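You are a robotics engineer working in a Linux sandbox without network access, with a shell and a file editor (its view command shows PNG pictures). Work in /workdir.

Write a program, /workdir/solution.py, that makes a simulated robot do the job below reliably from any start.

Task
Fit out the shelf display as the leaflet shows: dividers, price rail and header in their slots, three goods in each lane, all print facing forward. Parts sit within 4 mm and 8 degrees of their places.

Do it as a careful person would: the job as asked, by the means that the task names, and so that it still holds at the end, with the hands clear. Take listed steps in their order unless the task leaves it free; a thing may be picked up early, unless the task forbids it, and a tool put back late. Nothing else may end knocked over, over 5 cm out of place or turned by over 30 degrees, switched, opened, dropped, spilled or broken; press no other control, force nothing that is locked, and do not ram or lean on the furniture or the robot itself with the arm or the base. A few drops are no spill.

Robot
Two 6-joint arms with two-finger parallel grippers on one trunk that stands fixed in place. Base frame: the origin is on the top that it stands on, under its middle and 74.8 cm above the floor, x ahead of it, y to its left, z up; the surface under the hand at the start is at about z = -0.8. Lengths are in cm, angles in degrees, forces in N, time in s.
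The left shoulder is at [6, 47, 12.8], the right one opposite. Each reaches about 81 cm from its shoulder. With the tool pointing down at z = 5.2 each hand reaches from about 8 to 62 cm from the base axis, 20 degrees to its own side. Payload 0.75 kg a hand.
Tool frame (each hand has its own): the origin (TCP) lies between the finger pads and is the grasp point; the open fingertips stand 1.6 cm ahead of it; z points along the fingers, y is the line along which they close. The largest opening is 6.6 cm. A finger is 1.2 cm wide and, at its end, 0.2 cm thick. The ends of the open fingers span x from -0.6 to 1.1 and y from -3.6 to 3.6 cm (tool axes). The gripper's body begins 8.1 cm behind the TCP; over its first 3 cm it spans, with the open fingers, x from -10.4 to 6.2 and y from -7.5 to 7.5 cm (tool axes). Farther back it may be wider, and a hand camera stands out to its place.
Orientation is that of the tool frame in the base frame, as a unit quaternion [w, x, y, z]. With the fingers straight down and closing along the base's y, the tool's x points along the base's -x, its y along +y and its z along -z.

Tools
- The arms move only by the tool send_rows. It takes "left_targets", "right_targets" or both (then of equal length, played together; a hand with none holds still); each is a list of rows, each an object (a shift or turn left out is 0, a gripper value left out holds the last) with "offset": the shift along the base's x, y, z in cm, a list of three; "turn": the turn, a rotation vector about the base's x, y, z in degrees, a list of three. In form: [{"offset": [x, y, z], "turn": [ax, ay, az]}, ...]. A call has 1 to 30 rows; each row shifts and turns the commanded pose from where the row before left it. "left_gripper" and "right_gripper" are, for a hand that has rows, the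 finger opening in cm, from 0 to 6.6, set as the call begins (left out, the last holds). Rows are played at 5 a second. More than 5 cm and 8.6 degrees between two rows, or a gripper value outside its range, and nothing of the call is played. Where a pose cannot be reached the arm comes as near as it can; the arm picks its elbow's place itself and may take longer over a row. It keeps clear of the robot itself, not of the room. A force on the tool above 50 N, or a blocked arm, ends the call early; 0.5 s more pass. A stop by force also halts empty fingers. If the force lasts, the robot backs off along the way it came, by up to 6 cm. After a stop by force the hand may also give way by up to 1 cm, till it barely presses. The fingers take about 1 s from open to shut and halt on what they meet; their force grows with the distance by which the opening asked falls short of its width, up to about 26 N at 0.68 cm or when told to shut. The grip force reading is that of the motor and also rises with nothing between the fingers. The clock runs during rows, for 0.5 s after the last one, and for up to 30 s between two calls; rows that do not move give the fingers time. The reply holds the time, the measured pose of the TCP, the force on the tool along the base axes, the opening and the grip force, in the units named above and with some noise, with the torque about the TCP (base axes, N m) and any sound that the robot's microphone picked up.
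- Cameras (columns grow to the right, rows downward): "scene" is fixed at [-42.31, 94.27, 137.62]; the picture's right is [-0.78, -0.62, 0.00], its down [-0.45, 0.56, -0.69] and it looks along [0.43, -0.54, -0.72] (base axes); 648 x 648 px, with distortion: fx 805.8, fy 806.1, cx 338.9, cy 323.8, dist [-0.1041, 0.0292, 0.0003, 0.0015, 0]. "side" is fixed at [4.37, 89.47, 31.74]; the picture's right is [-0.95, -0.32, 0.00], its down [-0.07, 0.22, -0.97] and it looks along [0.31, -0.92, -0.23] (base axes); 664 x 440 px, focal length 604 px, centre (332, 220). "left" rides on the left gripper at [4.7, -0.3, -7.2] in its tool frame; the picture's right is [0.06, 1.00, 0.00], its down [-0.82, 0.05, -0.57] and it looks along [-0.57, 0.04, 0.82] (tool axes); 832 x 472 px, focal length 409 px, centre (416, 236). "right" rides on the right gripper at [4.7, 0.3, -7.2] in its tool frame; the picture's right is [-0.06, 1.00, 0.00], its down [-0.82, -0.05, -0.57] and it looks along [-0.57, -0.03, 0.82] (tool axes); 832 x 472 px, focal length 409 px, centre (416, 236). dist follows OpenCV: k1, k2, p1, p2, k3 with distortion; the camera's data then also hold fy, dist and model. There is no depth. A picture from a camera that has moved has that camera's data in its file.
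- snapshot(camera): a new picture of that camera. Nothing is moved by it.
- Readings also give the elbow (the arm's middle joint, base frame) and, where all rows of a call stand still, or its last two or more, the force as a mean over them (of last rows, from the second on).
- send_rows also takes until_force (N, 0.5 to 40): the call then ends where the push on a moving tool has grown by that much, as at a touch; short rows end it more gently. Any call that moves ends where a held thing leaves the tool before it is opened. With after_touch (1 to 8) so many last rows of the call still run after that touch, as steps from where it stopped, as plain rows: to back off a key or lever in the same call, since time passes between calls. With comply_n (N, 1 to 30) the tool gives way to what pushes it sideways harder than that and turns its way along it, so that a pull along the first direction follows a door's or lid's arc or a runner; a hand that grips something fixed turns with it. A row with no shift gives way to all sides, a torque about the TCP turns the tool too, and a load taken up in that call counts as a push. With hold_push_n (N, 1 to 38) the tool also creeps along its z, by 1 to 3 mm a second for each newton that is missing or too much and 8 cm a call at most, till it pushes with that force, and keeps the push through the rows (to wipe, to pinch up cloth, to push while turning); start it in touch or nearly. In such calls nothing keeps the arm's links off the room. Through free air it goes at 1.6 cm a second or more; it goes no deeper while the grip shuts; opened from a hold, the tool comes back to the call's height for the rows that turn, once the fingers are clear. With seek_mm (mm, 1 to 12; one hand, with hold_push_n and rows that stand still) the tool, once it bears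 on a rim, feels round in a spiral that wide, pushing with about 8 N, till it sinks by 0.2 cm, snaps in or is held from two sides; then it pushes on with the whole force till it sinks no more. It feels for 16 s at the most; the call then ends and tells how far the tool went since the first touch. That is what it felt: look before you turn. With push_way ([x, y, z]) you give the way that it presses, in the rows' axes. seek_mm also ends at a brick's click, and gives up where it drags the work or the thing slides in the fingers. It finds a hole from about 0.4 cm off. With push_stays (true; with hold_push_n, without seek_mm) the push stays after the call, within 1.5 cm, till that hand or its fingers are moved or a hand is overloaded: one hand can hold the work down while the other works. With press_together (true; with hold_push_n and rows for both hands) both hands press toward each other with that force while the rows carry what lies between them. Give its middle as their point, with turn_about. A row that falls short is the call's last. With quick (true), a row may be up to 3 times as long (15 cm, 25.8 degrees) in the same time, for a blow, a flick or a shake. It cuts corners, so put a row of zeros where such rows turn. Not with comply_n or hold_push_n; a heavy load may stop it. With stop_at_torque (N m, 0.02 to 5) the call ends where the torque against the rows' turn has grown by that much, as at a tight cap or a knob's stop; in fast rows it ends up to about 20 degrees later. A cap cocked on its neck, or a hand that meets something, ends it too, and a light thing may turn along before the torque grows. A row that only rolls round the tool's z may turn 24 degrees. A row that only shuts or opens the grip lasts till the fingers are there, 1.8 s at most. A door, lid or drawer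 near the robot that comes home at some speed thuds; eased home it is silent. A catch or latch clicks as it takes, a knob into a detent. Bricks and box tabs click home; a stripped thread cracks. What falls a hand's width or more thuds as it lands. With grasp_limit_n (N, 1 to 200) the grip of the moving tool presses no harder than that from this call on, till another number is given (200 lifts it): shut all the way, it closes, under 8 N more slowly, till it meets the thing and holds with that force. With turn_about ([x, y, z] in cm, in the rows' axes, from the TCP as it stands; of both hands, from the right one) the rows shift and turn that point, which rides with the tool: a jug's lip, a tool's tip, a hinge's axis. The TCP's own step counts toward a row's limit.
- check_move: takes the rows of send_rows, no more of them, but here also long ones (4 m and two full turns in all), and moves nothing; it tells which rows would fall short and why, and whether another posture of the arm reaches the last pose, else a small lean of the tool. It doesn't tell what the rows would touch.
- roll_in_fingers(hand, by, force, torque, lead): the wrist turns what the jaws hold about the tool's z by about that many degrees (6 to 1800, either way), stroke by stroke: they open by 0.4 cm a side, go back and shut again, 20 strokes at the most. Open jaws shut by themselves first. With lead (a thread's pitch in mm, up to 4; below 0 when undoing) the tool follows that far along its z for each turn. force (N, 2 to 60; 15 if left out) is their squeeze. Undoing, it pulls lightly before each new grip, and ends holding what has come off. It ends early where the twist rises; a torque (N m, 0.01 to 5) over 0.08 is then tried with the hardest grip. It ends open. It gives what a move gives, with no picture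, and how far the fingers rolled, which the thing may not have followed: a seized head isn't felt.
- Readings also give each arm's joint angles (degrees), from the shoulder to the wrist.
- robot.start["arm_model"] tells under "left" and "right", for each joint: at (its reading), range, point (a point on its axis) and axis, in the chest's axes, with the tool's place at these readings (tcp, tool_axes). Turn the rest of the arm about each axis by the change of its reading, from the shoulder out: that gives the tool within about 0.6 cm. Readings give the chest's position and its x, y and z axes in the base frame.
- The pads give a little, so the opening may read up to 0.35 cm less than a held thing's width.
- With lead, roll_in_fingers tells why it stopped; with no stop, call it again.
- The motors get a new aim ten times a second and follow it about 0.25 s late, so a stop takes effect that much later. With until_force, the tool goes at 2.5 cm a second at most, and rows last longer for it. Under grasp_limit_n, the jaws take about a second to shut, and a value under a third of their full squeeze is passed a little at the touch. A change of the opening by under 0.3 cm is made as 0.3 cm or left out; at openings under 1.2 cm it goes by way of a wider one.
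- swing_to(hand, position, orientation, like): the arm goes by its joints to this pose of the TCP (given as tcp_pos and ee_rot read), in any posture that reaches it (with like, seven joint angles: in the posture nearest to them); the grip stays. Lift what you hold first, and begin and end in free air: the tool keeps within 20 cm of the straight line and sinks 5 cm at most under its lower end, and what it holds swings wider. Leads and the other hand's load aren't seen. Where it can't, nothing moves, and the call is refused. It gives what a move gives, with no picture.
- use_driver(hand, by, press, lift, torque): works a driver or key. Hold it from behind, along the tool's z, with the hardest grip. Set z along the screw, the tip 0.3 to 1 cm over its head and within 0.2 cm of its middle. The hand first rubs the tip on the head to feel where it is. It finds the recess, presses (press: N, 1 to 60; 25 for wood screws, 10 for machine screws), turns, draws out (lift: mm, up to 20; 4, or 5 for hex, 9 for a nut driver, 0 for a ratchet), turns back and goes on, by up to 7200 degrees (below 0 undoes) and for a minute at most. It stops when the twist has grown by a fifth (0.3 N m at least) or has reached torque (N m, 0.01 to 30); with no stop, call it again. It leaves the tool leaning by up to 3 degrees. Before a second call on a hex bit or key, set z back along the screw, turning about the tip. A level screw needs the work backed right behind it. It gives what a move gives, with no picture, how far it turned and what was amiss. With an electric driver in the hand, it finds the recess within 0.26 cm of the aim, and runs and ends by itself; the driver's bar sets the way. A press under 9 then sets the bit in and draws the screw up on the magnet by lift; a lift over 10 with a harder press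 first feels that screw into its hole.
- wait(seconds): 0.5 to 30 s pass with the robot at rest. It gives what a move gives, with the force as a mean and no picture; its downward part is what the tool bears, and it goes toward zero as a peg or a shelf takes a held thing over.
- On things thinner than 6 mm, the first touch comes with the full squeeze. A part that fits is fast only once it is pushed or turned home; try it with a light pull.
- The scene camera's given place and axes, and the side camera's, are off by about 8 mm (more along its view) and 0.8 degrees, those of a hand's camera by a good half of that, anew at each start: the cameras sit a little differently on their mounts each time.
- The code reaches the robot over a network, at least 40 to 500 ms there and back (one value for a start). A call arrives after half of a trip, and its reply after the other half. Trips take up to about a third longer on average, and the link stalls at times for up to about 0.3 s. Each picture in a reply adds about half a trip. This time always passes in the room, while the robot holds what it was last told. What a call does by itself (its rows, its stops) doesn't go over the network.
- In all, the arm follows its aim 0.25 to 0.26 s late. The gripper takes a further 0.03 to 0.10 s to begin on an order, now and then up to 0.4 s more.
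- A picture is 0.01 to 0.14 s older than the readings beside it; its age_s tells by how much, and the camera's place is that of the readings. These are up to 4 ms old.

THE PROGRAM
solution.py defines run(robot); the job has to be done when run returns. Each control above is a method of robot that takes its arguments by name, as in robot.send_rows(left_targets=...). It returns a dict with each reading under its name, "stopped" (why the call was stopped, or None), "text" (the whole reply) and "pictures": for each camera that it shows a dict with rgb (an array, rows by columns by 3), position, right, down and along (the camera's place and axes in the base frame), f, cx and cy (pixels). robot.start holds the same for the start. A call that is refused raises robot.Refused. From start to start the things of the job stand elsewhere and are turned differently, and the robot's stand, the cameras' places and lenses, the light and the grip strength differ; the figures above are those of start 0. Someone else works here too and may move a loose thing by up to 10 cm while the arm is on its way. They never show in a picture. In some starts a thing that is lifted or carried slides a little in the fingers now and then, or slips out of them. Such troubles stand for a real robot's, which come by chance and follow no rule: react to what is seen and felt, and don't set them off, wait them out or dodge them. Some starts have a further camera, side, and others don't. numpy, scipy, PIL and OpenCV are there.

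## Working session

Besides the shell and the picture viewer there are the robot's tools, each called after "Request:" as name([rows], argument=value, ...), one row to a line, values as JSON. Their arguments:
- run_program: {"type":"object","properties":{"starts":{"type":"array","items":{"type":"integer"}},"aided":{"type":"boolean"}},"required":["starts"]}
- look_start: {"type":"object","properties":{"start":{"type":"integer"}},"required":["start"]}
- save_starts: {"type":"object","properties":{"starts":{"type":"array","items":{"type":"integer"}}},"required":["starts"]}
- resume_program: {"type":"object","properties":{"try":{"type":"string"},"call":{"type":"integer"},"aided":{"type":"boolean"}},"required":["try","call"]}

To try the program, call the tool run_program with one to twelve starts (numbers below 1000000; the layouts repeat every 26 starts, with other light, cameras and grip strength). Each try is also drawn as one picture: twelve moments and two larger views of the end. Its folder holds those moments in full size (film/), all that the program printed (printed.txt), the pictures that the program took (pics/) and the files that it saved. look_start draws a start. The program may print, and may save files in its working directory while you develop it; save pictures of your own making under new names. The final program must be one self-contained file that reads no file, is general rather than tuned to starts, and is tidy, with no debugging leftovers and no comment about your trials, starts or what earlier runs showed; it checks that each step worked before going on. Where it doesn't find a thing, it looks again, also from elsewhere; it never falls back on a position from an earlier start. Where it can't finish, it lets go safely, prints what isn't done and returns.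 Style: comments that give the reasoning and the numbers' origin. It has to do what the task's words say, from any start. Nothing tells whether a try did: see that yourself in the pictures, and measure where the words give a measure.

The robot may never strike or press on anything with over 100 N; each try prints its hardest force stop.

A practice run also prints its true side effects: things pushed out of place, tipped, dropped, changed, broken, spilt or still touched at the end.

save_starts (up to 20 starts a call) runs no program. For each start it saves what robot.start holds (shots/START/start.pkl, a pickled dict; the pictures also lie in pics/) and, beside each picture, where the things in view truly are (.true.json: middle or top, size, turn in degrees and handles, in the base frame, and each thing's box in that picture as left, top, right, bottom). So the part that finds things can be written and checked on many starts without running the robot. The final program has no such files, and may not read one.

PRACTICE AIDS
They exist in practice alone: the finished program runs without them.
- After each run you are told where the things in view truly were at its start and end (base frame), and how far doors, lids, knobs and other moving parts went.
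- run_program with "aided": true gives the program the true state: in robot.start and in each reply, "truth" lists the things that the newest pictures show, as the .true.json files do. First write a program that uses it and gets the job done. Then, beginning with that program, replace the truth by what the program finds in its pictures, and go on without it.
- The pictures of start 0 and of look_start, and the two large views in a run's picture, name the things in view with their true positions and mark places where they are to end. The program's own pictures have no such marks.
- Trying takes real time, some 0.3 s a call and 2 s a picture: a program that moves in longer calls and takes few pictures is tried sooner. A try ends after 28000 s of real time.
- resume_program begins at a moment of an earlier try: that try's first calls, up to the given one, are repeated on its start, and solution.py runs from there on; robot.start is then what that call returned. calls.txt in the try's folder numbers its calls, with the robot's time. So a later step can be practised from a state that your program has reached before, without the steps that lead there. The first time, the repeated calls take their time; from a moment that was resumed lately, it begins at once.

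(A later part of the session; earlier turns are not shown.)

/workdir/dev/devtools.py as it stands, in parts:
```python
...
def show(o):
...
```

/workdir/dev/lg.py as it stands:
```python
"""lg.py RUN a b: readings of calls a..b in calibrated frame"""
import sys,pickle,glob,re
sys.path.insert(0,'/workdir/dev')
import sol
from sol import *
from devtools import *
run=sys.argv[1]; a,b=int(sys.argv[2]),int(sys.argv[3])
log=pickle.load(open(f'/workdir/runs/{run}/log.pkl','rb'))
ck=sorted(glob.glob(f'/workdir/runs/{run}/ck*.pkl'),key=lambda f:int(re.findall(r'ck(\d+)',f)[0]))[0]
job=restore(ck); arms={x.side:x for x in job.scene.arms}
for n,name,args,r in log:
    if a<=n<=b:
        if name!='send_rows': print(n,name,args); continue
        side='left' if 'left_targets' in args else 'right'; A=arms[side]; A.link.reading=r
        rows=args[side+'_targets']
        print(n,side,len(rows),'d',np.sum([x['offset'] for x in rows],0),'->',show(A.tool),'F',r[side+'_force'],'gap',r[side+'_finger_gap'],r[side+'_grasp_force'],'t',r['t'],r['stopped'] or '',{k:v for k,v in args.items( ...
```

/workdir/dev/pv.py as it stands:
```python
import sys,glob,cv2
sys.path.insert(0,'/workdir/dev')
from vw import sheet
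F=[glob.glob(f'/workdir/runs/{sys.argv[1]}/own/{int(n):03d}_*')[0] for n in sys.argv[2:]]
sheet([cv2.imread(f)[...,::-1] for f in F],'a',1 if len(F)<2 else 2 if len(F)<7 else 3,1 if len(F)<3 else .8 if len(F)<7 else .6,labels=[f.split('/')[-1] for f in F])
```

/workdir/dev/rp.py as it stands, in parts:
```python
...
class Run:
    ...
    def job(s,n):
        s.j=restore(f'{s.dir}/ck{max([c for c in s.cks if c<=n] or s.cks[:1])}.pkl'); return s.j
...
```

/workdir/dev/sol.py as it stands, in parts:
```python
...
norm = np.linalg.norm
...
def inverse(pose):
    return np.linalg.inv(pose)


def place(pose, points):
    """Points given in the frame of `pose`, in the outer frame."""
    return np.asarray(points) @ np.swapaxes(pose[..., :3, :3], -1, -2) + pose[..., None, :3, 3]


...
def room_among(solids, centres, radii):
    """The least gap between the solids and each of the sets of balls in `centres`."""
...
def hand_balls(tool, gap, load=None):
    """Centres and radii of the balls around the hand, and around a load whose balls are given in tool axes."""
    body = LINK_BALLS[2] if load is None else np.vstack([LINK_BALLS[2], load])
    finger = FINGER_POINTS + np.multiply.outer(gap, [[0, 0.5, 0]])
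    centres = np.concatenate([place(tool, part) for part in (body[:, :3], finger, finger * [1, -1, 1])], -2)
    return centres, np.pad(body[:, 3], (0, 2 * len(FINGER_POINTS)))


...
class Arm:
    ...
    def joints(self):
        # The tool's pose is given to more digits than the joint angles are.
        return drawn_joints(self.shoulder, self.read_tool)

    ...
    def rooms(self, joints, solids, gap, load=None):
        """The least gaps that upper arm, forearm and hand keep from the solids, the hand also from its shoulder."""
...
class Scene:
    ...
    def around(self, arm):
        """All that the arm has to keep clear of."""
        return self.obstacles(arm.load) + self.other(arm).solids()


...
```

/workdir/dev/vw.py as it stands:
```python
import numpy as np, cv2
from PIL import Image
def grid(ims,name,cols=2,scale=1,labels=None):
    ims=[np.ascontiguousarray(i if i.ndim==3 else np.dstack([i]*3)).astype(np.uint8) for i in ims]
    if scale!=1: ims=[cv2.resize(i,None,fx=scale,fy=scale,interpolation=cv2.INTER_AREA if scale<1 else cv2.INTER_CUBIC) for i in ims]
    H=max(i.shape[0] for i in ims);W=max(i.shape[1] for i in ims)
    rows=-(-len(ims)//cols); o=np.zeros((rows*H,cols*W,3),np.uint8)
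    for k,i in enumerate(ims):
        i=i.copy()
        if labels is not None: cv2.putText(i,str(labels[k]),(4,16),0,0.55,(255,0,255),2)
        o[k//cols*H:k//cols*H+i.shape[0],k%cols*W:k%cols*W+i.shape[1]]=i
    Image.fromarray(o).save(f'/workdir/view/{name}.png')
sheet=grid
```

```bash
cd /workdir/dev; cat tl.py | head -30; python3 tl.py 023_start3 842 861 can | cut -c1-220
```

```text
"""tl.py RUN a b kind: timeline of a held part: estimates and truth, both in the goal's frame of the last insert"""
from rp import *
R=Run(sys.argv[1]); a,b=int(sys.argv[2]),int(sys.argv[3]); kind=sys.argv[4]
j=R.job(a); s=j.scene; arms={x.side:x for x in s.arms}
est={}
for l in open(R.dir+'/out.txt'):
    m=re.match(r' *(\d+)-(\d+) +locate .* -> (.*)',l)
    if m: est[int(m[2])]=m[3]
for n in range(a,b+1):
    name,args,r=R.log[n]
    if name=='send_rows':
        side='left' if 'left_targets' in args else 'right'; A=arms[side]; A.link.reading=r; rows=args[side+'_targets']; last=A
        if len(sys.argv)>5 or R.log[n+1][0]!='send_rows' or np.abs(np.sum([x['offset'] for x in rows],0)).max()>.7: print(n,side[0],'d',np.sum([x['offset'] for x in rows],0),show(A.tool),'F',np.round(r[side+'_force']).astype(int),r[side+'_finger_gap'],r['stopped'] or '')
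    elif n in est:
        T=R.truth(n,kind)+R.truth(n-1,kind); p=np.array(re.search(r'<(\S+) (\S+) (\S+)',est[n]).groups(),float)
        t=min(T,key=lambda t:norm(np.array(t['centre'][:2])-p[:2]))
        print(n,'EST',est[n],'TRUE',t['centre'],t['yaw']+90,t['tilt'],t['foot_top_z'])
842 r d [-0.1  -0.35 -3.58] <26.14 2.59 20.00 h-125.8 l171.0> F [2 8 0] 4.94 
843 l d [-27.8  -30.04   3.55] <17.82 9.84 36.74 h-94.8 l138.7> F [ 2 -3  2] 6.6 
844 l d [ -3.55  -4.44 -10.88] <14.16 5.66 26.30 h-88.9 l138.7> F [-1  0  1] 6.6 
847 r d [ 2.27  0.01 -3.22] <27.86 2.63 18.05 h-130.0 l171.5> F [0 1 0] 4.94 
848 r d [-0.66  0.02  1.81] <27.79 2.65 18.41 h-127.4 l170.9> F [3 8 1] 4.94 
849 r d [ 0.28 -0.06 -0.83] <27.88 2.44 18.21 h-135.4 l171.2> F [ 2  2 -1] 4.94 
853 r d [ 0.71 -0.03 -3.35] <28.32 2.38 15.56 h-138.6 l171.2> F [0 2 0] 4.94 
855 r d [-0.03 -0.43 -0.79] <28.39 2.37 15.37 h-140.5 l171.1> F [1 2 0] 4.94 
856 r d [0.   0.44 0.76] <28.40 2.43 15.75 h-140.8 l170.8> F [-2 -6 -4] 4.94 
858 r d [-0.17  0.04  0.98] <28.49 2.40 15.49 h-144.3 l171.0> F [ 1  2 -2] 4.94 
859 r d [-0.07 -0.1  -3.86] <29.11 2.39 14.49 h-134.7 l168.3> F [ 4  3 13] 4.98 
```

```bash
cd /workdir/dev; sed -i "s/ +locate \.\* -> (\.\*)',l)/ +(?:locate|fit) '+kind+'.* -> (.*)',l)/; s/if m: est\[int(m\[2\])\]=m\[3\]/if m: est.setdefault(int(m[2]),m[3])/" tl.py; python3 tl.py 023_start3 828 861 can | grep EST| cut -c1-220; python3 pv.py 023_start3 845 846 860 861
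```

```text
828 EST 0.302 <44.84 -17.42 -0.15 h148.2 l0.0>  TRUE [44.6, -17.6, 6.0] 148.0 0 [-0.2, 12.2]
846 EST 0.599 <26.27 3.00 9.34 h6.3 l1.5>  TRUE [26.2, 2.8, 15.6] 6.0 2 [9.3, 21.9]
861 EST 0.577 <28.49 2.23 4.03 h4.5 l7.0>  TRUE [28.8, 2.4, 10.2] 3.0 8 [3.7, 16.8]
```

View /workdir/view/a.png

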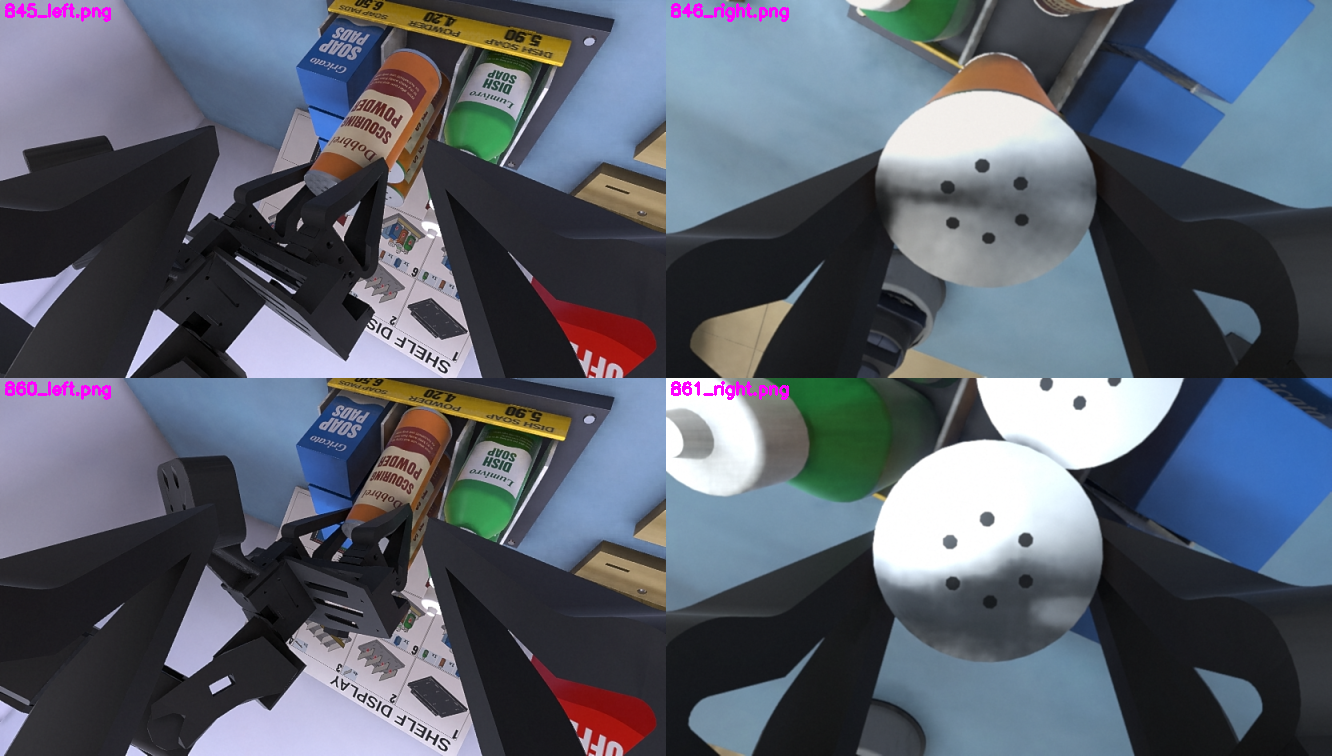

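```bash
cd /workdir/dev; cat > seg.sh <<'EOF'
#!/bin/bash
# seg.sh RUN a b [regex] [width]
awk -v a=$2 -v b=$3 '{split($1,p,"-"); if(p[2]>=a && p[2]<=b && p[1]>=a)print}' /workdir/runs/$1/out.txt | sed -E "s/ #\([0-9, ]*\)//g; s/ -> None//; s/ +/ /g; s/_left/L/g; s/_right/R/g" | grep -E "${4:-.}" | cut -c1-${5:-180}
EOF
chmod +x seg.sh; ./seg.sh 023_start2 570 672 'locate|inspect' | head -20;  ./seg.sh 023_start1 245 310 'plan|fit|pick|hand_over|!!' | head -24; python3 tl.py 023_start1 268 470 "price rail" | grep EST | cut -c1-130 | sed -n '1,7p;14,30p'
```

```text
 573-573 locate can<43.69 -7.34 0.84 h-1.6 l0.0> [570R,573R] [35] [0] -> [0.553,0.299,0.024] <43.69 -7.34 0.89 h-1.6 l0.0> 
 573-573 locate box<43.33 -13.28 0.79 h-1.1 l0.0> [570R,573R] [35] -> [0.538,0.569,0.025] <43.44 -13.36 0.80 h-0.9 l0.0> 
 573-573 locate can<38.59 -7.08 0.89 h0.8 l0.0> [570R,573R] [35] -> [0.525,0.035,-0.017] <38.68 -7.17 0.89 h0.6 l0.0> 
 573-573 locate bottle<43.59 -0.92 0.83 h-2.3 l0.0> [570R,573R] [33] -> [0.617,0.431,0.022] <43.54 -0.91 0.87 h-2.0 l0.0> 
 577-577 locate box<25.33 -30.57 -0.75 h61.7 l0.0> [575R,577R] [35] -> [0.719,0.643,0.131] <25.20 -30.54 -0.70 h62.0 l0.0> 
 573-577 inspect box<25.33 -30.57 -0.75 h61.7 l0.0> (0.5s)
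 584-584 locate can<38.59 -7.08 0.89 h0.8 l0.0> [580R,584R] [35] [0] -> [0.571,0.067,0.030] <38.65 -7.10 0.82 h0.4 l0.0> 
 584-584 locate can<38.59 -7.08 0.89 h0.8 l0.0> [580R,584R] [35] -> [0.569,0.075,0.042] <38.63 -7.10 0.81 h1.5 l0.0> 
 587-587 locate can<38.59 -7.08 0.89 h0.8 l0.0> [580R,584R,587R] [35] -> [0.513,0.060,0.032] <38.66 -7.12 0.84 h0.3 l0.0> (0.7s)
 589-589 locate can<38.59 -7.08 0.89 h0.8 l0.0> [580R,584R,587R,589R] [35] -> [0.521,0.052,0.032] <38.65 -7.12 0.83 h-0.2 l0.0> (1.0s)
 591-591 locate can<38.59 -7.08 0.89 h0.8 l0.0> [580R,584R,587R,589R,591R] [35] -> [0.516,0.046,0.037] <38.67 -7.11 0.84 h0.6 l0.0> (1.2s)
 577-591 inspect can<38.59 -7.08 0.89 h0.8 l0.0> -> !! Setback('a can is not where it was') (4.6s)
 245-245 fit price rail<32.99 -9.52 21.30 h9.1 l14.3> [245R] [35] -> 0.645 <32.84 -9.48 21.30 h8.9 l14.3> 
 252-252 plan price rail<32.84 -9.48 21.30 h8.9 l14.3> <27.05 -3.16 0.99 h1.1 l0.0> -> [1.582,[right,<0.00 -0.35 2.31 h0.0 l180.0>,0.285,0.000],None,None] 
 259-259 fit price rail<26.46 -2.92 3.97 h0.9 l0.7> [258L,259R] [35] -> 0.410 <26.49 -2.79 4.84 h1.0 l2.8> 
 270-270 fit price rail<27.10 -3.08 2.69 h1.0 l0.6> [269L,270R] [35] -> 0.431 <27.09 -2.69 2.72 h1.0 l4.2> 
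 282-282 fit price rail<27.02 -3.08 2.65 h1.3 l0.8> [281L,282R] [35] -> 0.480 <27.04 -2.95 2.66 h1.1 l3.8> 
 284-287 put right <27.25 -3.15 2.38 h1.1 l0.0> 0.080 -> !! Setback('something holds the right hand up') 
 252-287 insert right <27.05 -3.16 0.99 h1.1 l0.0> -> !! Setback('something holds the right hand up') (0.6s)
 291-291 plan price rail<27.18 -3.39 15.40 h0.7 l1.2> <27.05 -3.16 0.99 h1.1 l0.0> -> [inf,[right,<-0.01 -1.31 1.21 h-89.6 l167.3>,0.285,0.000],None,None] 
 291-291 plan price rail<27.18 -3.39 15.40 h0.7 l1.2> <41.34 23.64 1.02 h0.8 l1.1> -> [21.468,[right,<-0.01 -1.31 1.21 h-89.6 l167.3>,0.285,0.000],<37.44 -2.38 19.88 h1.7 l7.0>,[le
 295-295 fit price rail<37.39 -2.57 18.76 h1.7 l5.9> [293R,295L] [35] -> 0.455 <37.37 -2.64 18.35 h1.6 l5.9> 
 297-297 fit price rail<37.37 -2.64 18.35 h1.6 l5.9> [297L] [35] -> 0.747 <37.43 -2.58 18.36 h1.6 l5.9> 
 291-305 hand_over price rail<27.18 -3.39 15.40 h0.7 l1.2> [21.468,[right,<-0.01 -1.31 1.21 h-89.6 l167.3>,0.285,0.000],<37.44 -2.38 19.88 h1.7 l7.0>,[left,<0.00 9.11 1.80 h90.0 l1
 305-305 plan price rail<37.43 -2.58 18.36 h1.6 l5.9> <41.34 23.64 1.02 h0.8 l1.1> -> [12.444,[left,<0.00 9.11 1.80 h90.0 l130.0>,0.285,2.151],None,None] 
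270 EST 0.431 <27.09 -2.69 2.72 h1.0 l4.2>  TRUE [27.2, -0.9, 2.9] 1.0 1 [1.0, 4.9]
282 EST 0.480 <27.04 -2.95 2.66 h1.1 l3.8>  TRUE [27.1, -1.3, 2.9] 1.0 1 [0.9, 4.8]
295 EST 0.455 <37.37 -2.64 18.35 h1.6 l5.9>  TRUE [37.4, -1.1, 19.1] 1.0 6 [16.3, 22.0]
297 EST 0.747 <37.43 -2.58 18.36 h1.6 l5.9>  TRUE [37.4, -1.1, 19.1] 1.0 6 [16.3, 22.0]
312 EST 0.519 <40.91 23.67 3.40 h0.9 l1.4>  TRUE [41.2, 25.1, 4.2] 1.0 1 [2.3, 6.0]
321 EST 0.544 <41.43 23.91 3.38 h0.4 l2.5>  TRUE [41.8, 25.0, 4.1] 0.0 2 [2.2, 6.1]
329 EST 0.727 <41.23 24.66 3.26 h0.5 l1.9>  TRUE [41.6, 24.5, 4.0] 0.0 2 [2.1, 6.0]
402 EST 0.712 <41.27 23.42 3.29 h0.2 l1.9>  TRUE [41.6, 23.3, 4.0] 0.0 2 [2.0, 6.1]
418 EST 0.721 <41.69 23.33 3.03 h1.5 l0.9>  TRUE [42.0, 23.1, 3.8] 1.0 1 [1.9, 5.8]
434 EST 0.719 <41.02 23.42 3.29 h0.3 l1.4>  TRUE [41.3, 23.2, 4.1] 0.0 2 [2.0, 6.2]
450 EST 0.715 <41.20 23.21 3.16 h1.3 l1.6>  TRUE [41.5, 23.0, 3.9] 1.0 1 [1.9, 6.0]
460 EST 0.735 <34.72 -1.16 21.80 h-5.7 l19.3>  TRUE [34.7, -1.6, 22.6] -6.0 19 [17.7, 27.5]
463 EST 0.830 <34.59 -1.16 21.80 h-5.7 l19.3>  TRUE [34.7, -1.6, 22.6] -6.0 19 [17.7, 27.5]
```

```bash
cd /workdir/dev; ./seg.sh 023_start1 0 246 '(locate|fit) price' | head; python3 ov.py 023_start1 "price rail" $(./seg.sh 023_start1 200 246 '(locate) price' | tail -1 | grep -oE '[0-9]+[LR]' | tr -d LR) 2>&1 | tail -3; cat ov.py
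```

```text
 45-45 locate price rail<41.41 24.62 0.99 h1.1 l0.0> [14] [9] [0] -> [0.423,0.154,-0.000] <41.38 22.90 1.03 h2.2 l0.6> 
 225-225 locate price rail<41.38 22.90 1.03 h2.2 l0.6> [222L,225L] [35] [0] -> [0.494,0.332,0.000] <41.16 23.52 1.02 h0.8 l1.1> 
 231-231 fit price rail<41.16 23.52 1.02 h0.8 l1.1> [231L] [35] -> 0.780 <41.34 23.64 1.02 h0.8 l1.1> 
 242-242 fit price rail<33.02 -9.76 21.73 h9.1 l13.6> [240L,242R] [35] -> 0.542 <32.99 -9.52 21.30 h9.1 l14.3> 
 245-245 fit price rail<32.99 -9.52 21.30 h9.1 l14.3> [245R] [35] -> 0.645 <32.84 -9.48 21.30 h8.9 l14.3> 
    l=[l for l in open(R.dir+'/out.txt') if re.match(rf' *\d+-{n} +locate',l)][-1]
      ~~~~~~~~~~~~~~~~~~~~~~~~~~~~~~~~~~~~~~~~~~~~~~~~~~~~~~~~~~~~~~~~~~~~~~~~^^^^
IndexError: list index out of range
"""ov.py RUN kind n...: overlay of the estimate made at call n on the views it used"""
from rp import *
R=Run(sys.argv[1]); kind=[k for k in PANELS+GOODS if k.name.endswith(sys.argv[2])][0]
ims=[];L=[]
for n in map(int,sys.argv[3:]):
    j=R.job(n); s=j.scene
    l=[l for l in open(R.dir+'/out.txt') if re.match(rf' *\d+-{n} +locate',l)][-1]
    V=[R.view(int(k)) for k in re.findall(r'(\d+)_(?:left|right)',l)]
    x,y,z,h,le=map(float,re.findall(r'<(\S+) (\S+) (\S+) h(\S+) l(\S+)>',l)[-1])
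    T=Thing(kind,shift(x,y,z)@turn(Z,h),s.scale)
    for v in V: ims.append(overlay(v,[T],s.fittings,reach=.3)); L.append(show(v))
sheet(ims,'a',2,.45,labels=L)
```

```bash
cd /workdir/dev; sed -i "s/ +locate',l)\]\[-1\]/ +(locate|fit) {kind.name}',l)][0]/" ov.py; python3 ov.py 023_start1 rail 225 231 259; cp ../view/a.png ../view/b.png; python3 ov.py 023_start2 can 584; python3 -c "
import cv2,numpy as np
a=cv2.imread('/workdir/view/a.png');b=cv2.imread('/workdir/view/b.png');cv2.imwrite('/workdir/view/a.png',np.vstack([b,a]))"
```

```text
(no output)
```

View /workdir/view/a.png

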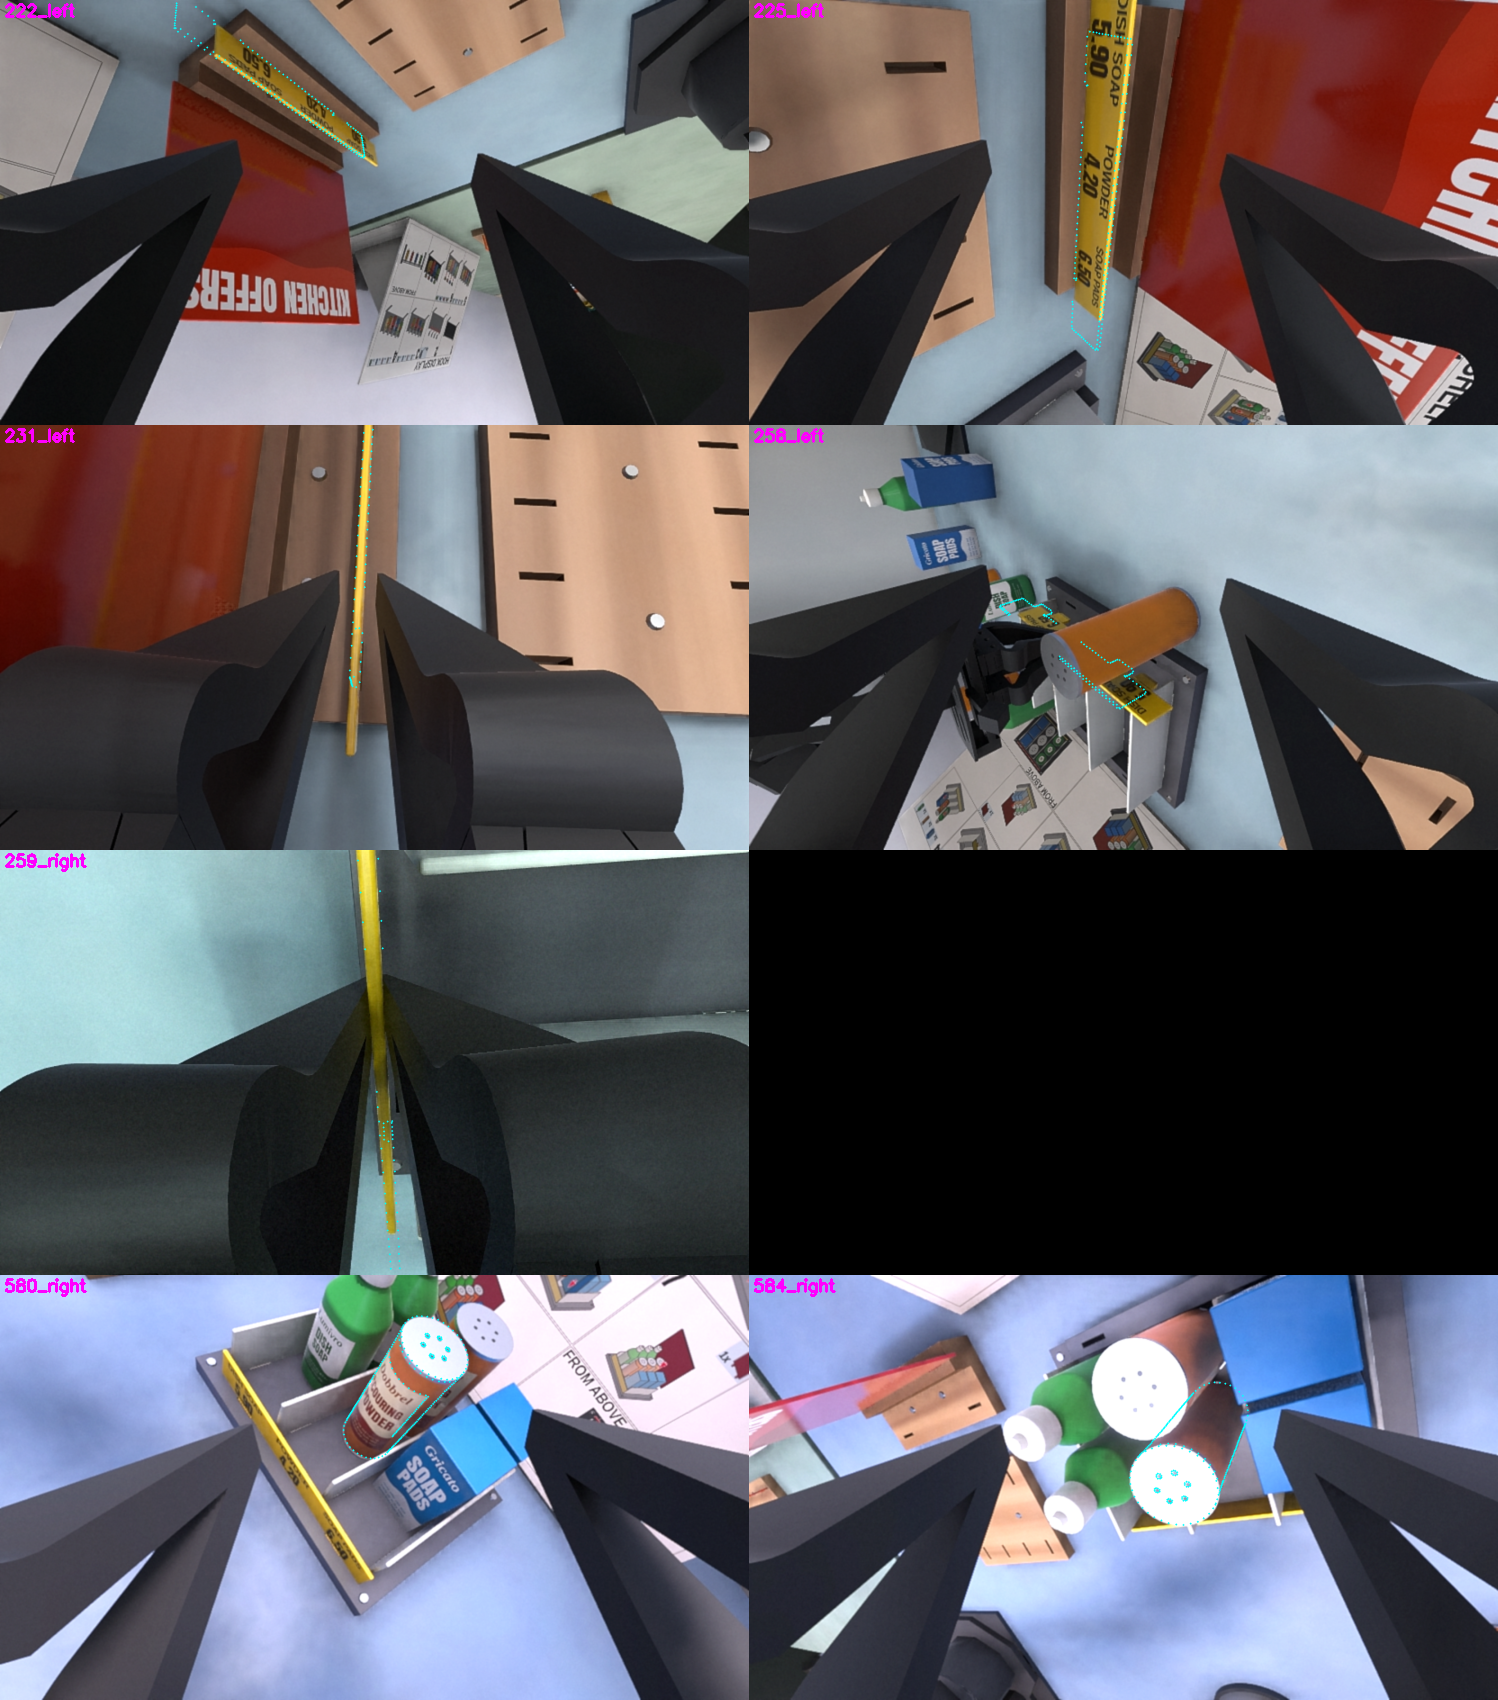

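```bash
cd /workdir/dev; ./seg.sh 023_start1 700 844 '^ ?[0-9-]+ (plan|pick|set_down|blocker|rise|put) ' 230 | awk '{k=$2 $3 $4 $5 $6 $7 $8; if(k!=p)print; p=k}' | grep -vE 'rise (left|right) $' | awk '!s[$2 $4 $5 $(NF-1)]++' | head -24; python3 lg.py 023_start1 812 819 | cut -c1-130
```

```text
 704-704 plan bottle<21.85 -47.01 -0.51 h64.6 l0.0> <34.61 3.25 0.99 h1.1 l0.0> -> [4.908,[right,<-0.57 0.00 7.56 h180.0 l160.0>,4.651,0.000],None,None] 
 704-711 pick bottle<21.85 -47.01 -0.51 h64.6 l0.0> [right,<-0.57 0.00 7.56 h180.0 l160.0>,4.651,0.000] -> !! Setback('the right arm stopped: out of reach') 
 714-714 plan bottle<21.90 -46.96 -0.51 h64.5 l0.0> <34.61 3.25 0.99 h1.1 l0.0> -> [4.835,[right,<-0.57 0.00 7.56 h180.0 l160.0>,4.651,0.000],None,None] 
 714-714 plan bottle<46.37 -17.85 -0.45 h-176.0 l0.0> <34.61 3.25 0.99 h1.1 l0.0> -> [6.040,[right,<0.00 -0.22 7.77 h-90.0 l170.0>,4.271,0.000],<17.72 -5.51 -0.53 h-124.6 l0.0>,[left,<0.09 0.00 7.80 h0.0 l160.0>,4.651,0.000]] 
 722-722 plan bottle<21.90 -46.99 -0.51 h63.5 l0.0> <34.61 3.25 0.99 h1.1 l0.0> -> [4.770,[right,<-0.57 0.00 7.56 h180.0 l160.0>,4.651,0.000],None,None] 
 722-723 pick bottle<21.90 -46.99 -0.51 h63.5 l0.0> [right,<-0.57 0.00 7.56 h180.0 l160.0>,4.651,0.000] -> !! Setback('the right arm finds no free way') (6.1s)
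 724-724 plan bottle<46.37 -17.85 -0.45 h-176.0 l0.0> <34.61 3.25 0.99 h1.1 l0.0> -> [5.518,[right,<0.00 -0.22 7.77 h-90.0 l170.0>,4.271,0.000],<15.83 -7.30 -0.53 h-49.0 l0.0>,[left,<-0.57 0.00 7.56 h180.0 l160.0>,4.651,0.000]] 
 731-731 plan bottle<21.87 -47.00 -0.52 h63.5 l0.0> <34.61 3.25 0.99 h1.1 l0.0> -> [4.783,[right,<-0.57 0.00 7.56 h180.0 l160.0>,4.651,0.000],None,None] 
 731-739 pick bottle<21.87 -47.00 -0.52 h63.5 l0.0> [right,<-0.57 0.00 7.56 h180.0 l160.0>,4.651,0.000] -> !! Setback('the right arm stopped: out of reach') 
 742-742 plan bottle<21.91 -46.95 -0.49 h63.5 l0.0> <34.61 3.25 0.99 h1.1 l0.0> -> [4.740,[right,<-0.57 0.00 7.56 h180.0 l160.0>,4.651,0.000],None,None] 
 750-750 plan bottle<21.87 -46.99 -0.54 h64.0 l0.0> <34.61 3.25 0.99 h1.1 l0.0> -> [4.815,[right,<-0.57 0.00 7.56 h180.0 l160.0>,4.651,0.000],None,None] 
 750-758 pick bottle<21.87 -46.99 -0.54 h64.0 l0.0> [right,<-0.57 0.00 7.56 h180.0 l160.0>,4.651,0.000] -> !! Setback('the right arm stopped: out of reach') (0.6s)
 769-769 plan bottle<21.88 -47.00 -0.53 h63.6 l0.0> <34.61 3.25 0.99 h1.1 l0.0> -> [4.781,[right,<-0.57 0.00 7.56 h180.0 l160.0>,4.651,0.000],None,None] 
 769-785 pick bottle<21.88 -47.00 -0.53 h63.6 l0.0> [right,<-0.57 0.00 7.56 h180.0 l160.0>,4.651,0.000] (0.9s)
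 785-785 plan bottle<21.95 -46.46 10.47 h64.8 l1.3> <34.61 3.25 0.99 h1.1 l0.0> -> [3.836,[right,<-0.57 0.00 7.56 h180.0 l160.0>,4.651,0.000],None,None] 
 785-785 set_down right <34.61 3.25 0.99 h1.1 l0.0> -> !! Setback('the right arm finds no free way') (8.8s)
 806-809 put right <34.01 3.24 6.79 h1.1 l0.0> 0.200 
 809-812 put right <34.41 3.25 4.49 h1.1 l0.0> 
 815-818 put right <34.61 3.25 1.39 h1.1 l0.0> -> !! Setback('something holds the right hand up') 
 795-818 set_down right <34.61 3.25 0.99 h1.1 l0.0> -> !! Setback('something holds the right hand up') (4.5s)
 821-821 plan bottle<34.29 3.79 15.62 h1.8 l0.7> <34.61 3.25 0.99 h1.1 l0.0> -> [5.410,[right,<-0.60 0.04 7.40 h-179.8 l142.6>,4.651,0.000],<17.44 -5.79 -0.53 h-53.9 l0.0>,[left,<-0.57 0.00 7.56 h180.0 l160.0>,4.651,0.000]] 
 829-832 put right <12.50 16.50 5.27 h77.3 l0.0> 0.200 
 832-833 put right <12.50 16.50 2.97 h77.3 l0.0> 
 821-841 set_down right <12.50 16.50 -0.53 h77.3 l0.0> (1.0s)
812 right 5 d [ 0.33 -0.09  0.07] -> <33.81 3.21 11.75 h-178.9 l143.0> F [-1.3, -3.4, -3.8] gap 4.59 12.3 t 2017.9   
813 right 7 d [-0.15 -0.22 -3.29] -> <33.75 3.22 9.18 h-178.2 l142.8> F [0.0, 0.0, 1.9] gap 4.59 12.2 t 2020.1   
814 snapshot {'camera': 'left'}
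815 snapshot {'camera': 'right'}
816 right 5 d [0.71 0.15 0.14] -> <33.77 3.45 9.21 h-176.0 l142.8> F [-1.8, -1.6, 6.0] gap 4.59 12.2 t 2022.8   
817 right 5 d [ 0.07 -0.12 -0.13] -> <33.80 3.42 9.24 h-176.8 l142.8> F [-3.8, -2.6, 7.2] gap 4.59 12.6 t 2024.7   
818 right 5 d [ 0.03 -0.2  -0.39] -> <33.79 3.55 9.23 h-175.7 l142.7> F [-1.6, -0.3, 9.0] gap 4.59 12.0 t 2026.5   
819 wait {'seconds': 1.5}
```

```bash
cd /workdir/dev; python3 tl.py 023_start1 779 830 bottle | cut -c1-130;  python3 ov.py 023_start1 bottle 815; python3 - <<'EOF'
import cv2
a=cv2.imread('/workdir/view/a.png'); cv2.imwrite('/workdir/view/a.png',cv2.resize(a,None,fx=.75,fy=.75,interpolation=cv2.INTER_AREA))
EOF
```

```text
784 r d [0.31 0.13 4.56] <21.57 -46.93 11.12 h-108.9 l159.8> F [ 0  0 -6] 4.59 
785 r d [-0.02 -0.1   7.01] <21.84 -47.10 18.03 h-108.2 l159.6> F [ 1  0 -6] 4.59 
796 r d [-5.19  6.06 -3.94] <17.69 -41.38 15.33 h-90.0 l146.5> F [10 -1  6] 4.62 
797 r d [25.6   1.14  5.33] <41.96 -40.20 19.30 h-126.5 l137.3> F [-3  1 -4] 4.62 
798 r d [ 0.37 15.3   1.47] <42.68 -24.80 20.76 h-148.6 l163.7> F [-4 -2 -4] 4.62 
799 r d [-8.33 18.45  4.16] <34.47 -6.11 24.70 h172.8 l168.5> F [-3 -7 -6] 4.59 
800 r d [-5.94  5.19  1.86] <28.57 -0.72 26.59 h165.8 l159.8> F [-3 -7 -7] 4.59 
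801 r d [ 4.07  3.76 -5.47] <31.91 3.39 21.42 h-174.0 l159.8> F [ 0  0 -2] 4.59 
802 r d [-0.7   0.1  -2.92] <31.59 3.46 16.67 h-175.1 l160.0> F [ 4  9 -2] 4.59 
803 l d [-28.36 -28.46  -6.07] <17.79 12.70 27.70 h-24.7 l139.9> F [ 0 -4  2] 6.55 
804 l d [-0.01  0.23 -6.36] <17.51 13.13 21.67 h-25.3 l139.8> F [ 1 -1  0] 6.55 
806 EST 0.444 <29.92 3.44 9.43 h1.7 l17.3>  TRUE [32.1, 3.3, 15.8] 5.0 16 [8.7, 22.9]
807 r d [ 1.47 -0.03 -2.43] <33.16 3.10 14.38 h-177.4 l143.6> F [ 3  7 -2] 4.59 
808 r d [ 0.38  0.32 -0.88] <33.30 3.20 14.59 h-176.8 l143.1> F [-2 -6 -5] 4.59 
810 r d [ 0.88 -0.62 -2.93] <34.08 3.01 11.74 h-178.9 l142.8> F [ 0  1 -2] 4.59 
811 r d [-0.8   0.73  0.48] <33.78 3.15 11.75 h-179.7 l143.0> F [-2 -6 -3] 4.59 
813 r d [-0.15 -0.22 -3.29] <33.75 3.22 9.18 h-178.2 l142.8> F [0 0 2] 4.59 
815 EST 0.388 <34.31 3.21 1.78 h1.2 l0.3>  TRUE [34.5, 3.0, 8.4] 4.0 1 [1.6, 15.2]
816 r d [0.71 0.15 0.14] <33.77 3.45 9.21 h-176.0 l142.8> F [-2 -2  6] 4.59 
818 r d [ 0.03 -0.2  -0.39] <33.79 3.55 9.23 h-175.7 l142.7> F [-2  0  9] 4.59 
820 r d [-0.8   0.59  6.86] <33.65 3.53 12.95 h-175.7 l143.0> F [ 0  1 -5] 4.59 
821 r d [ 0.11 -0.01  8.01] <33.76 3.76 23.03 h-176.5 l143.1> F [-2 -7 -5] 4.59 
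822 l d [-0.32  0.1  11.12] <17.42 13.14 31.83 h-26.4 l139.6> F [ 0  0 -2] 6.55 
823 l d [28.9  27.9   0.74] <44.88 40.30 33.04 h-19.2 l171.8> F [-3  1 -3] 6.55 
824 r d [-22.43   9.45   4.27] <11.97 13.46 25.69 h-101.2 l143.3> F [ 0  3 -4] 4.59 
825 r d [ 0.93  3.02 -4.25] <12.33 15.98 22.80 h-102.8 l142.7> F [ 0 -5 -5] 4.59 
826 r d [-0.06 -0.25 -9.02] <12.24 15.70 14.26 h-102.4 l142.8> F [ 0  2 -2] 4.59 
827 l d [-29.07 -10.11  -3.47] <16.40 30.82 30.66 h84.0 l162.6> F [ 2 -1  1] 6.55 
829 EST 0.566 <12.35 16.37 7.10 h77.1 l0.6>  TRUE [12.6, 16.3, 13.5] 80.0 1 [6.7, 20.3]
830 r d [ 0.35  0.08 -2.01] <12.26 15.73 12.34 h-101.7 l143.2> F [-1  1 -1] 4.59 
```

View /workdir/view/a.png

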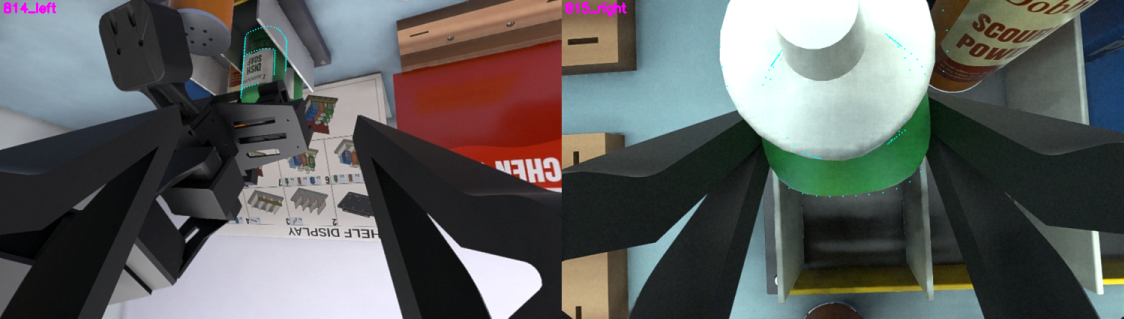

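```bash
cd /workdir/dev; cat > t24.py <<'EOF'
from rp import *
R=Run('023_start1'); j=R.job(785); S=j.scene; A=S.arms[1]; print(A.joints)
sol_=S.around(A); L=A.load_balls
print(A.rooms(A.joints,sol_,A.gap,L), 'self only',A.rooms(A.joints,[],A.gap,L))
for s in sol_:
    r=A.rooms(A.joints,[s],A.gap,L)
    c,rad=hand_balls(A.tool,A.gap,L); h=room_among([s],c,rad)
    if min(r[:2].min(),h)<2.9: print(show(s),r[:2],h)
A.link.reading=R.log[711][2]; c,rad=hand_balls(A.tool,A.gap); d=norm((c-A.shoulder)[:,:2],axis=1)-rad; k=np.argsort(d)[:5]; print(d[k],c[k,2],place(inverse(A.tool),c[k]))
print(A.rooms(A.joints,[],A.gap))
EOF
python3 t24.py
```

```text
[-28.2  -40.56 139.26  20.41  83.91  87.16]
[4.   2.24 0.43] self only [4. 3. 3.]
solid<36.13 -77.50 44.47 h1.1 l0.0>[60.  15.5 45. ] [4. 3.] 0.4313557021575094
solid<-17.08 -67.00 59.47 h1.1 l0.0>[37.  7. 30.] [4.   2.24] 1.8863823167816918
solid<21.91 -46.95 11.35 h63.9 l0.0>[1.26 1.26 1.61] [4. 3.] 2.618147034490927
[6.59 7.56 8.5  8.63 8.7 ] [15.09 16.1  13.19 15.09 11.66] [[-1.55 -6.25 -8.75]
 [ 1.35 -6.25 -8.75]
 [-2.3  -6.   -7.  ]
 [-1.55 -4.17 -8.75]
 [-2.25 -5.95 -5.35]]
[4.   3.   2.85]
```

```bash
cd /workdir/dev; cat > t23.py <<'EOF'
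from rp import *
import os
P=[]
for d in sorted(glob.glob('/workdir/runs/02[23]_*')):
    R=Run(os.path.basename(d)); 
    if not R.cks: continue
    S=R.job(0).scene
    for n,(name,a,r) in R.log.items():
        if name!='send_rows': continue
        A=S.arms['right_targets' in a]; A.link.reading=r
        c,rad=hand_balls(A.tool,A.gap); dd=norm((c-A.shoulder)[:,:2],axis=1)-rad
        row=[dd[c[:,2]-rad<z].min(initial=99) for z in (9,13,17,22,28)]
        if min(row)<10.5: P.append((min(row),d[-10:],n,np.round(row,1).tolist(),A.joints.round().tolist(),'body' in r['text']))
for p in sorted(P)[:26:2]: print(p[1:])
EOF
python3 t23.py
```

```text
('023_start2', 1060, [99.0, 99.0, 99.0, 7.3, -0.4], [-4.0, -65.0, 133.0, -25.0, 101.0, -62.0], False)
('023_start2', 743, [99.0, 99.0, 99.0, 3.0, 0.6], [-33.0, -60.0, 130.0, -21.0, 120.0, -1.0], False)
('023_start1', 744, [99.0, 99.0, 99.0, 7.1, 0.9], [-32.0, -54.0, 134.0, 17.0, 106.0, -28.0], False)
('023_start2', 950, [99.0, 99.0, 99.0, 99.0, 1.7], [-46.0, -64.0, 121.0, -9.0, 118.0, -3.0], False)
('023_start1', 765, [99.0, 99.0, 99.0, 6.2, 1.9], [-18.0, -58.0, 135.0, 6.0, 98.0, -31.0], False)
('023_start1', 718, [99.0, 99.0, 7.4, 4.4, 2.2], [-15.0, -57.0, 141.0, 4.0, 86.0, -73.0], False)
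('023_start2', 1484, [99.0, 99.0, 99.0, 99.0, 2.4], [-18.0, -51.0, 122.0, -19.0, 121.0, -42.0], False)
('023_start1', 705, [99.0, 99.0, 7.5, 7.3, 2.4], [-26.0, -48.0, 137.0, 7.0, 101.0, -9.0], False)
('023_start1', 730, [99.0, 99.0, 10.6, 8.2, 2.7], [-28.0, -58.0, 142.0, 14.0, 87.0, -29.0], False)
('023_start2', 1435, [99.0, 99.0, 99.0, 99.0, 3.0], [-22.0, -51.0, 120.0, -18.0, 119.0, -63.0], False)
('023_start2', 788, [99.0, 99.0, 99.0, 3.3, 3.3], [-17.0, -62.0, 131.0, -7.0, 115.0, 13.0], False)
('023_start1', 706, [99.0, 99.0, 8.5, 5.4, 3.4], [-24.0, -49.0, 143.0, 26.0, 91.0, 76.0], False)
('023_start1', 717, [99.0, 99.0, 99.0, 9.6, 3.4], [-15.0, -62.0, 134.0, 8.0, 84.0, -59.0], False)
```

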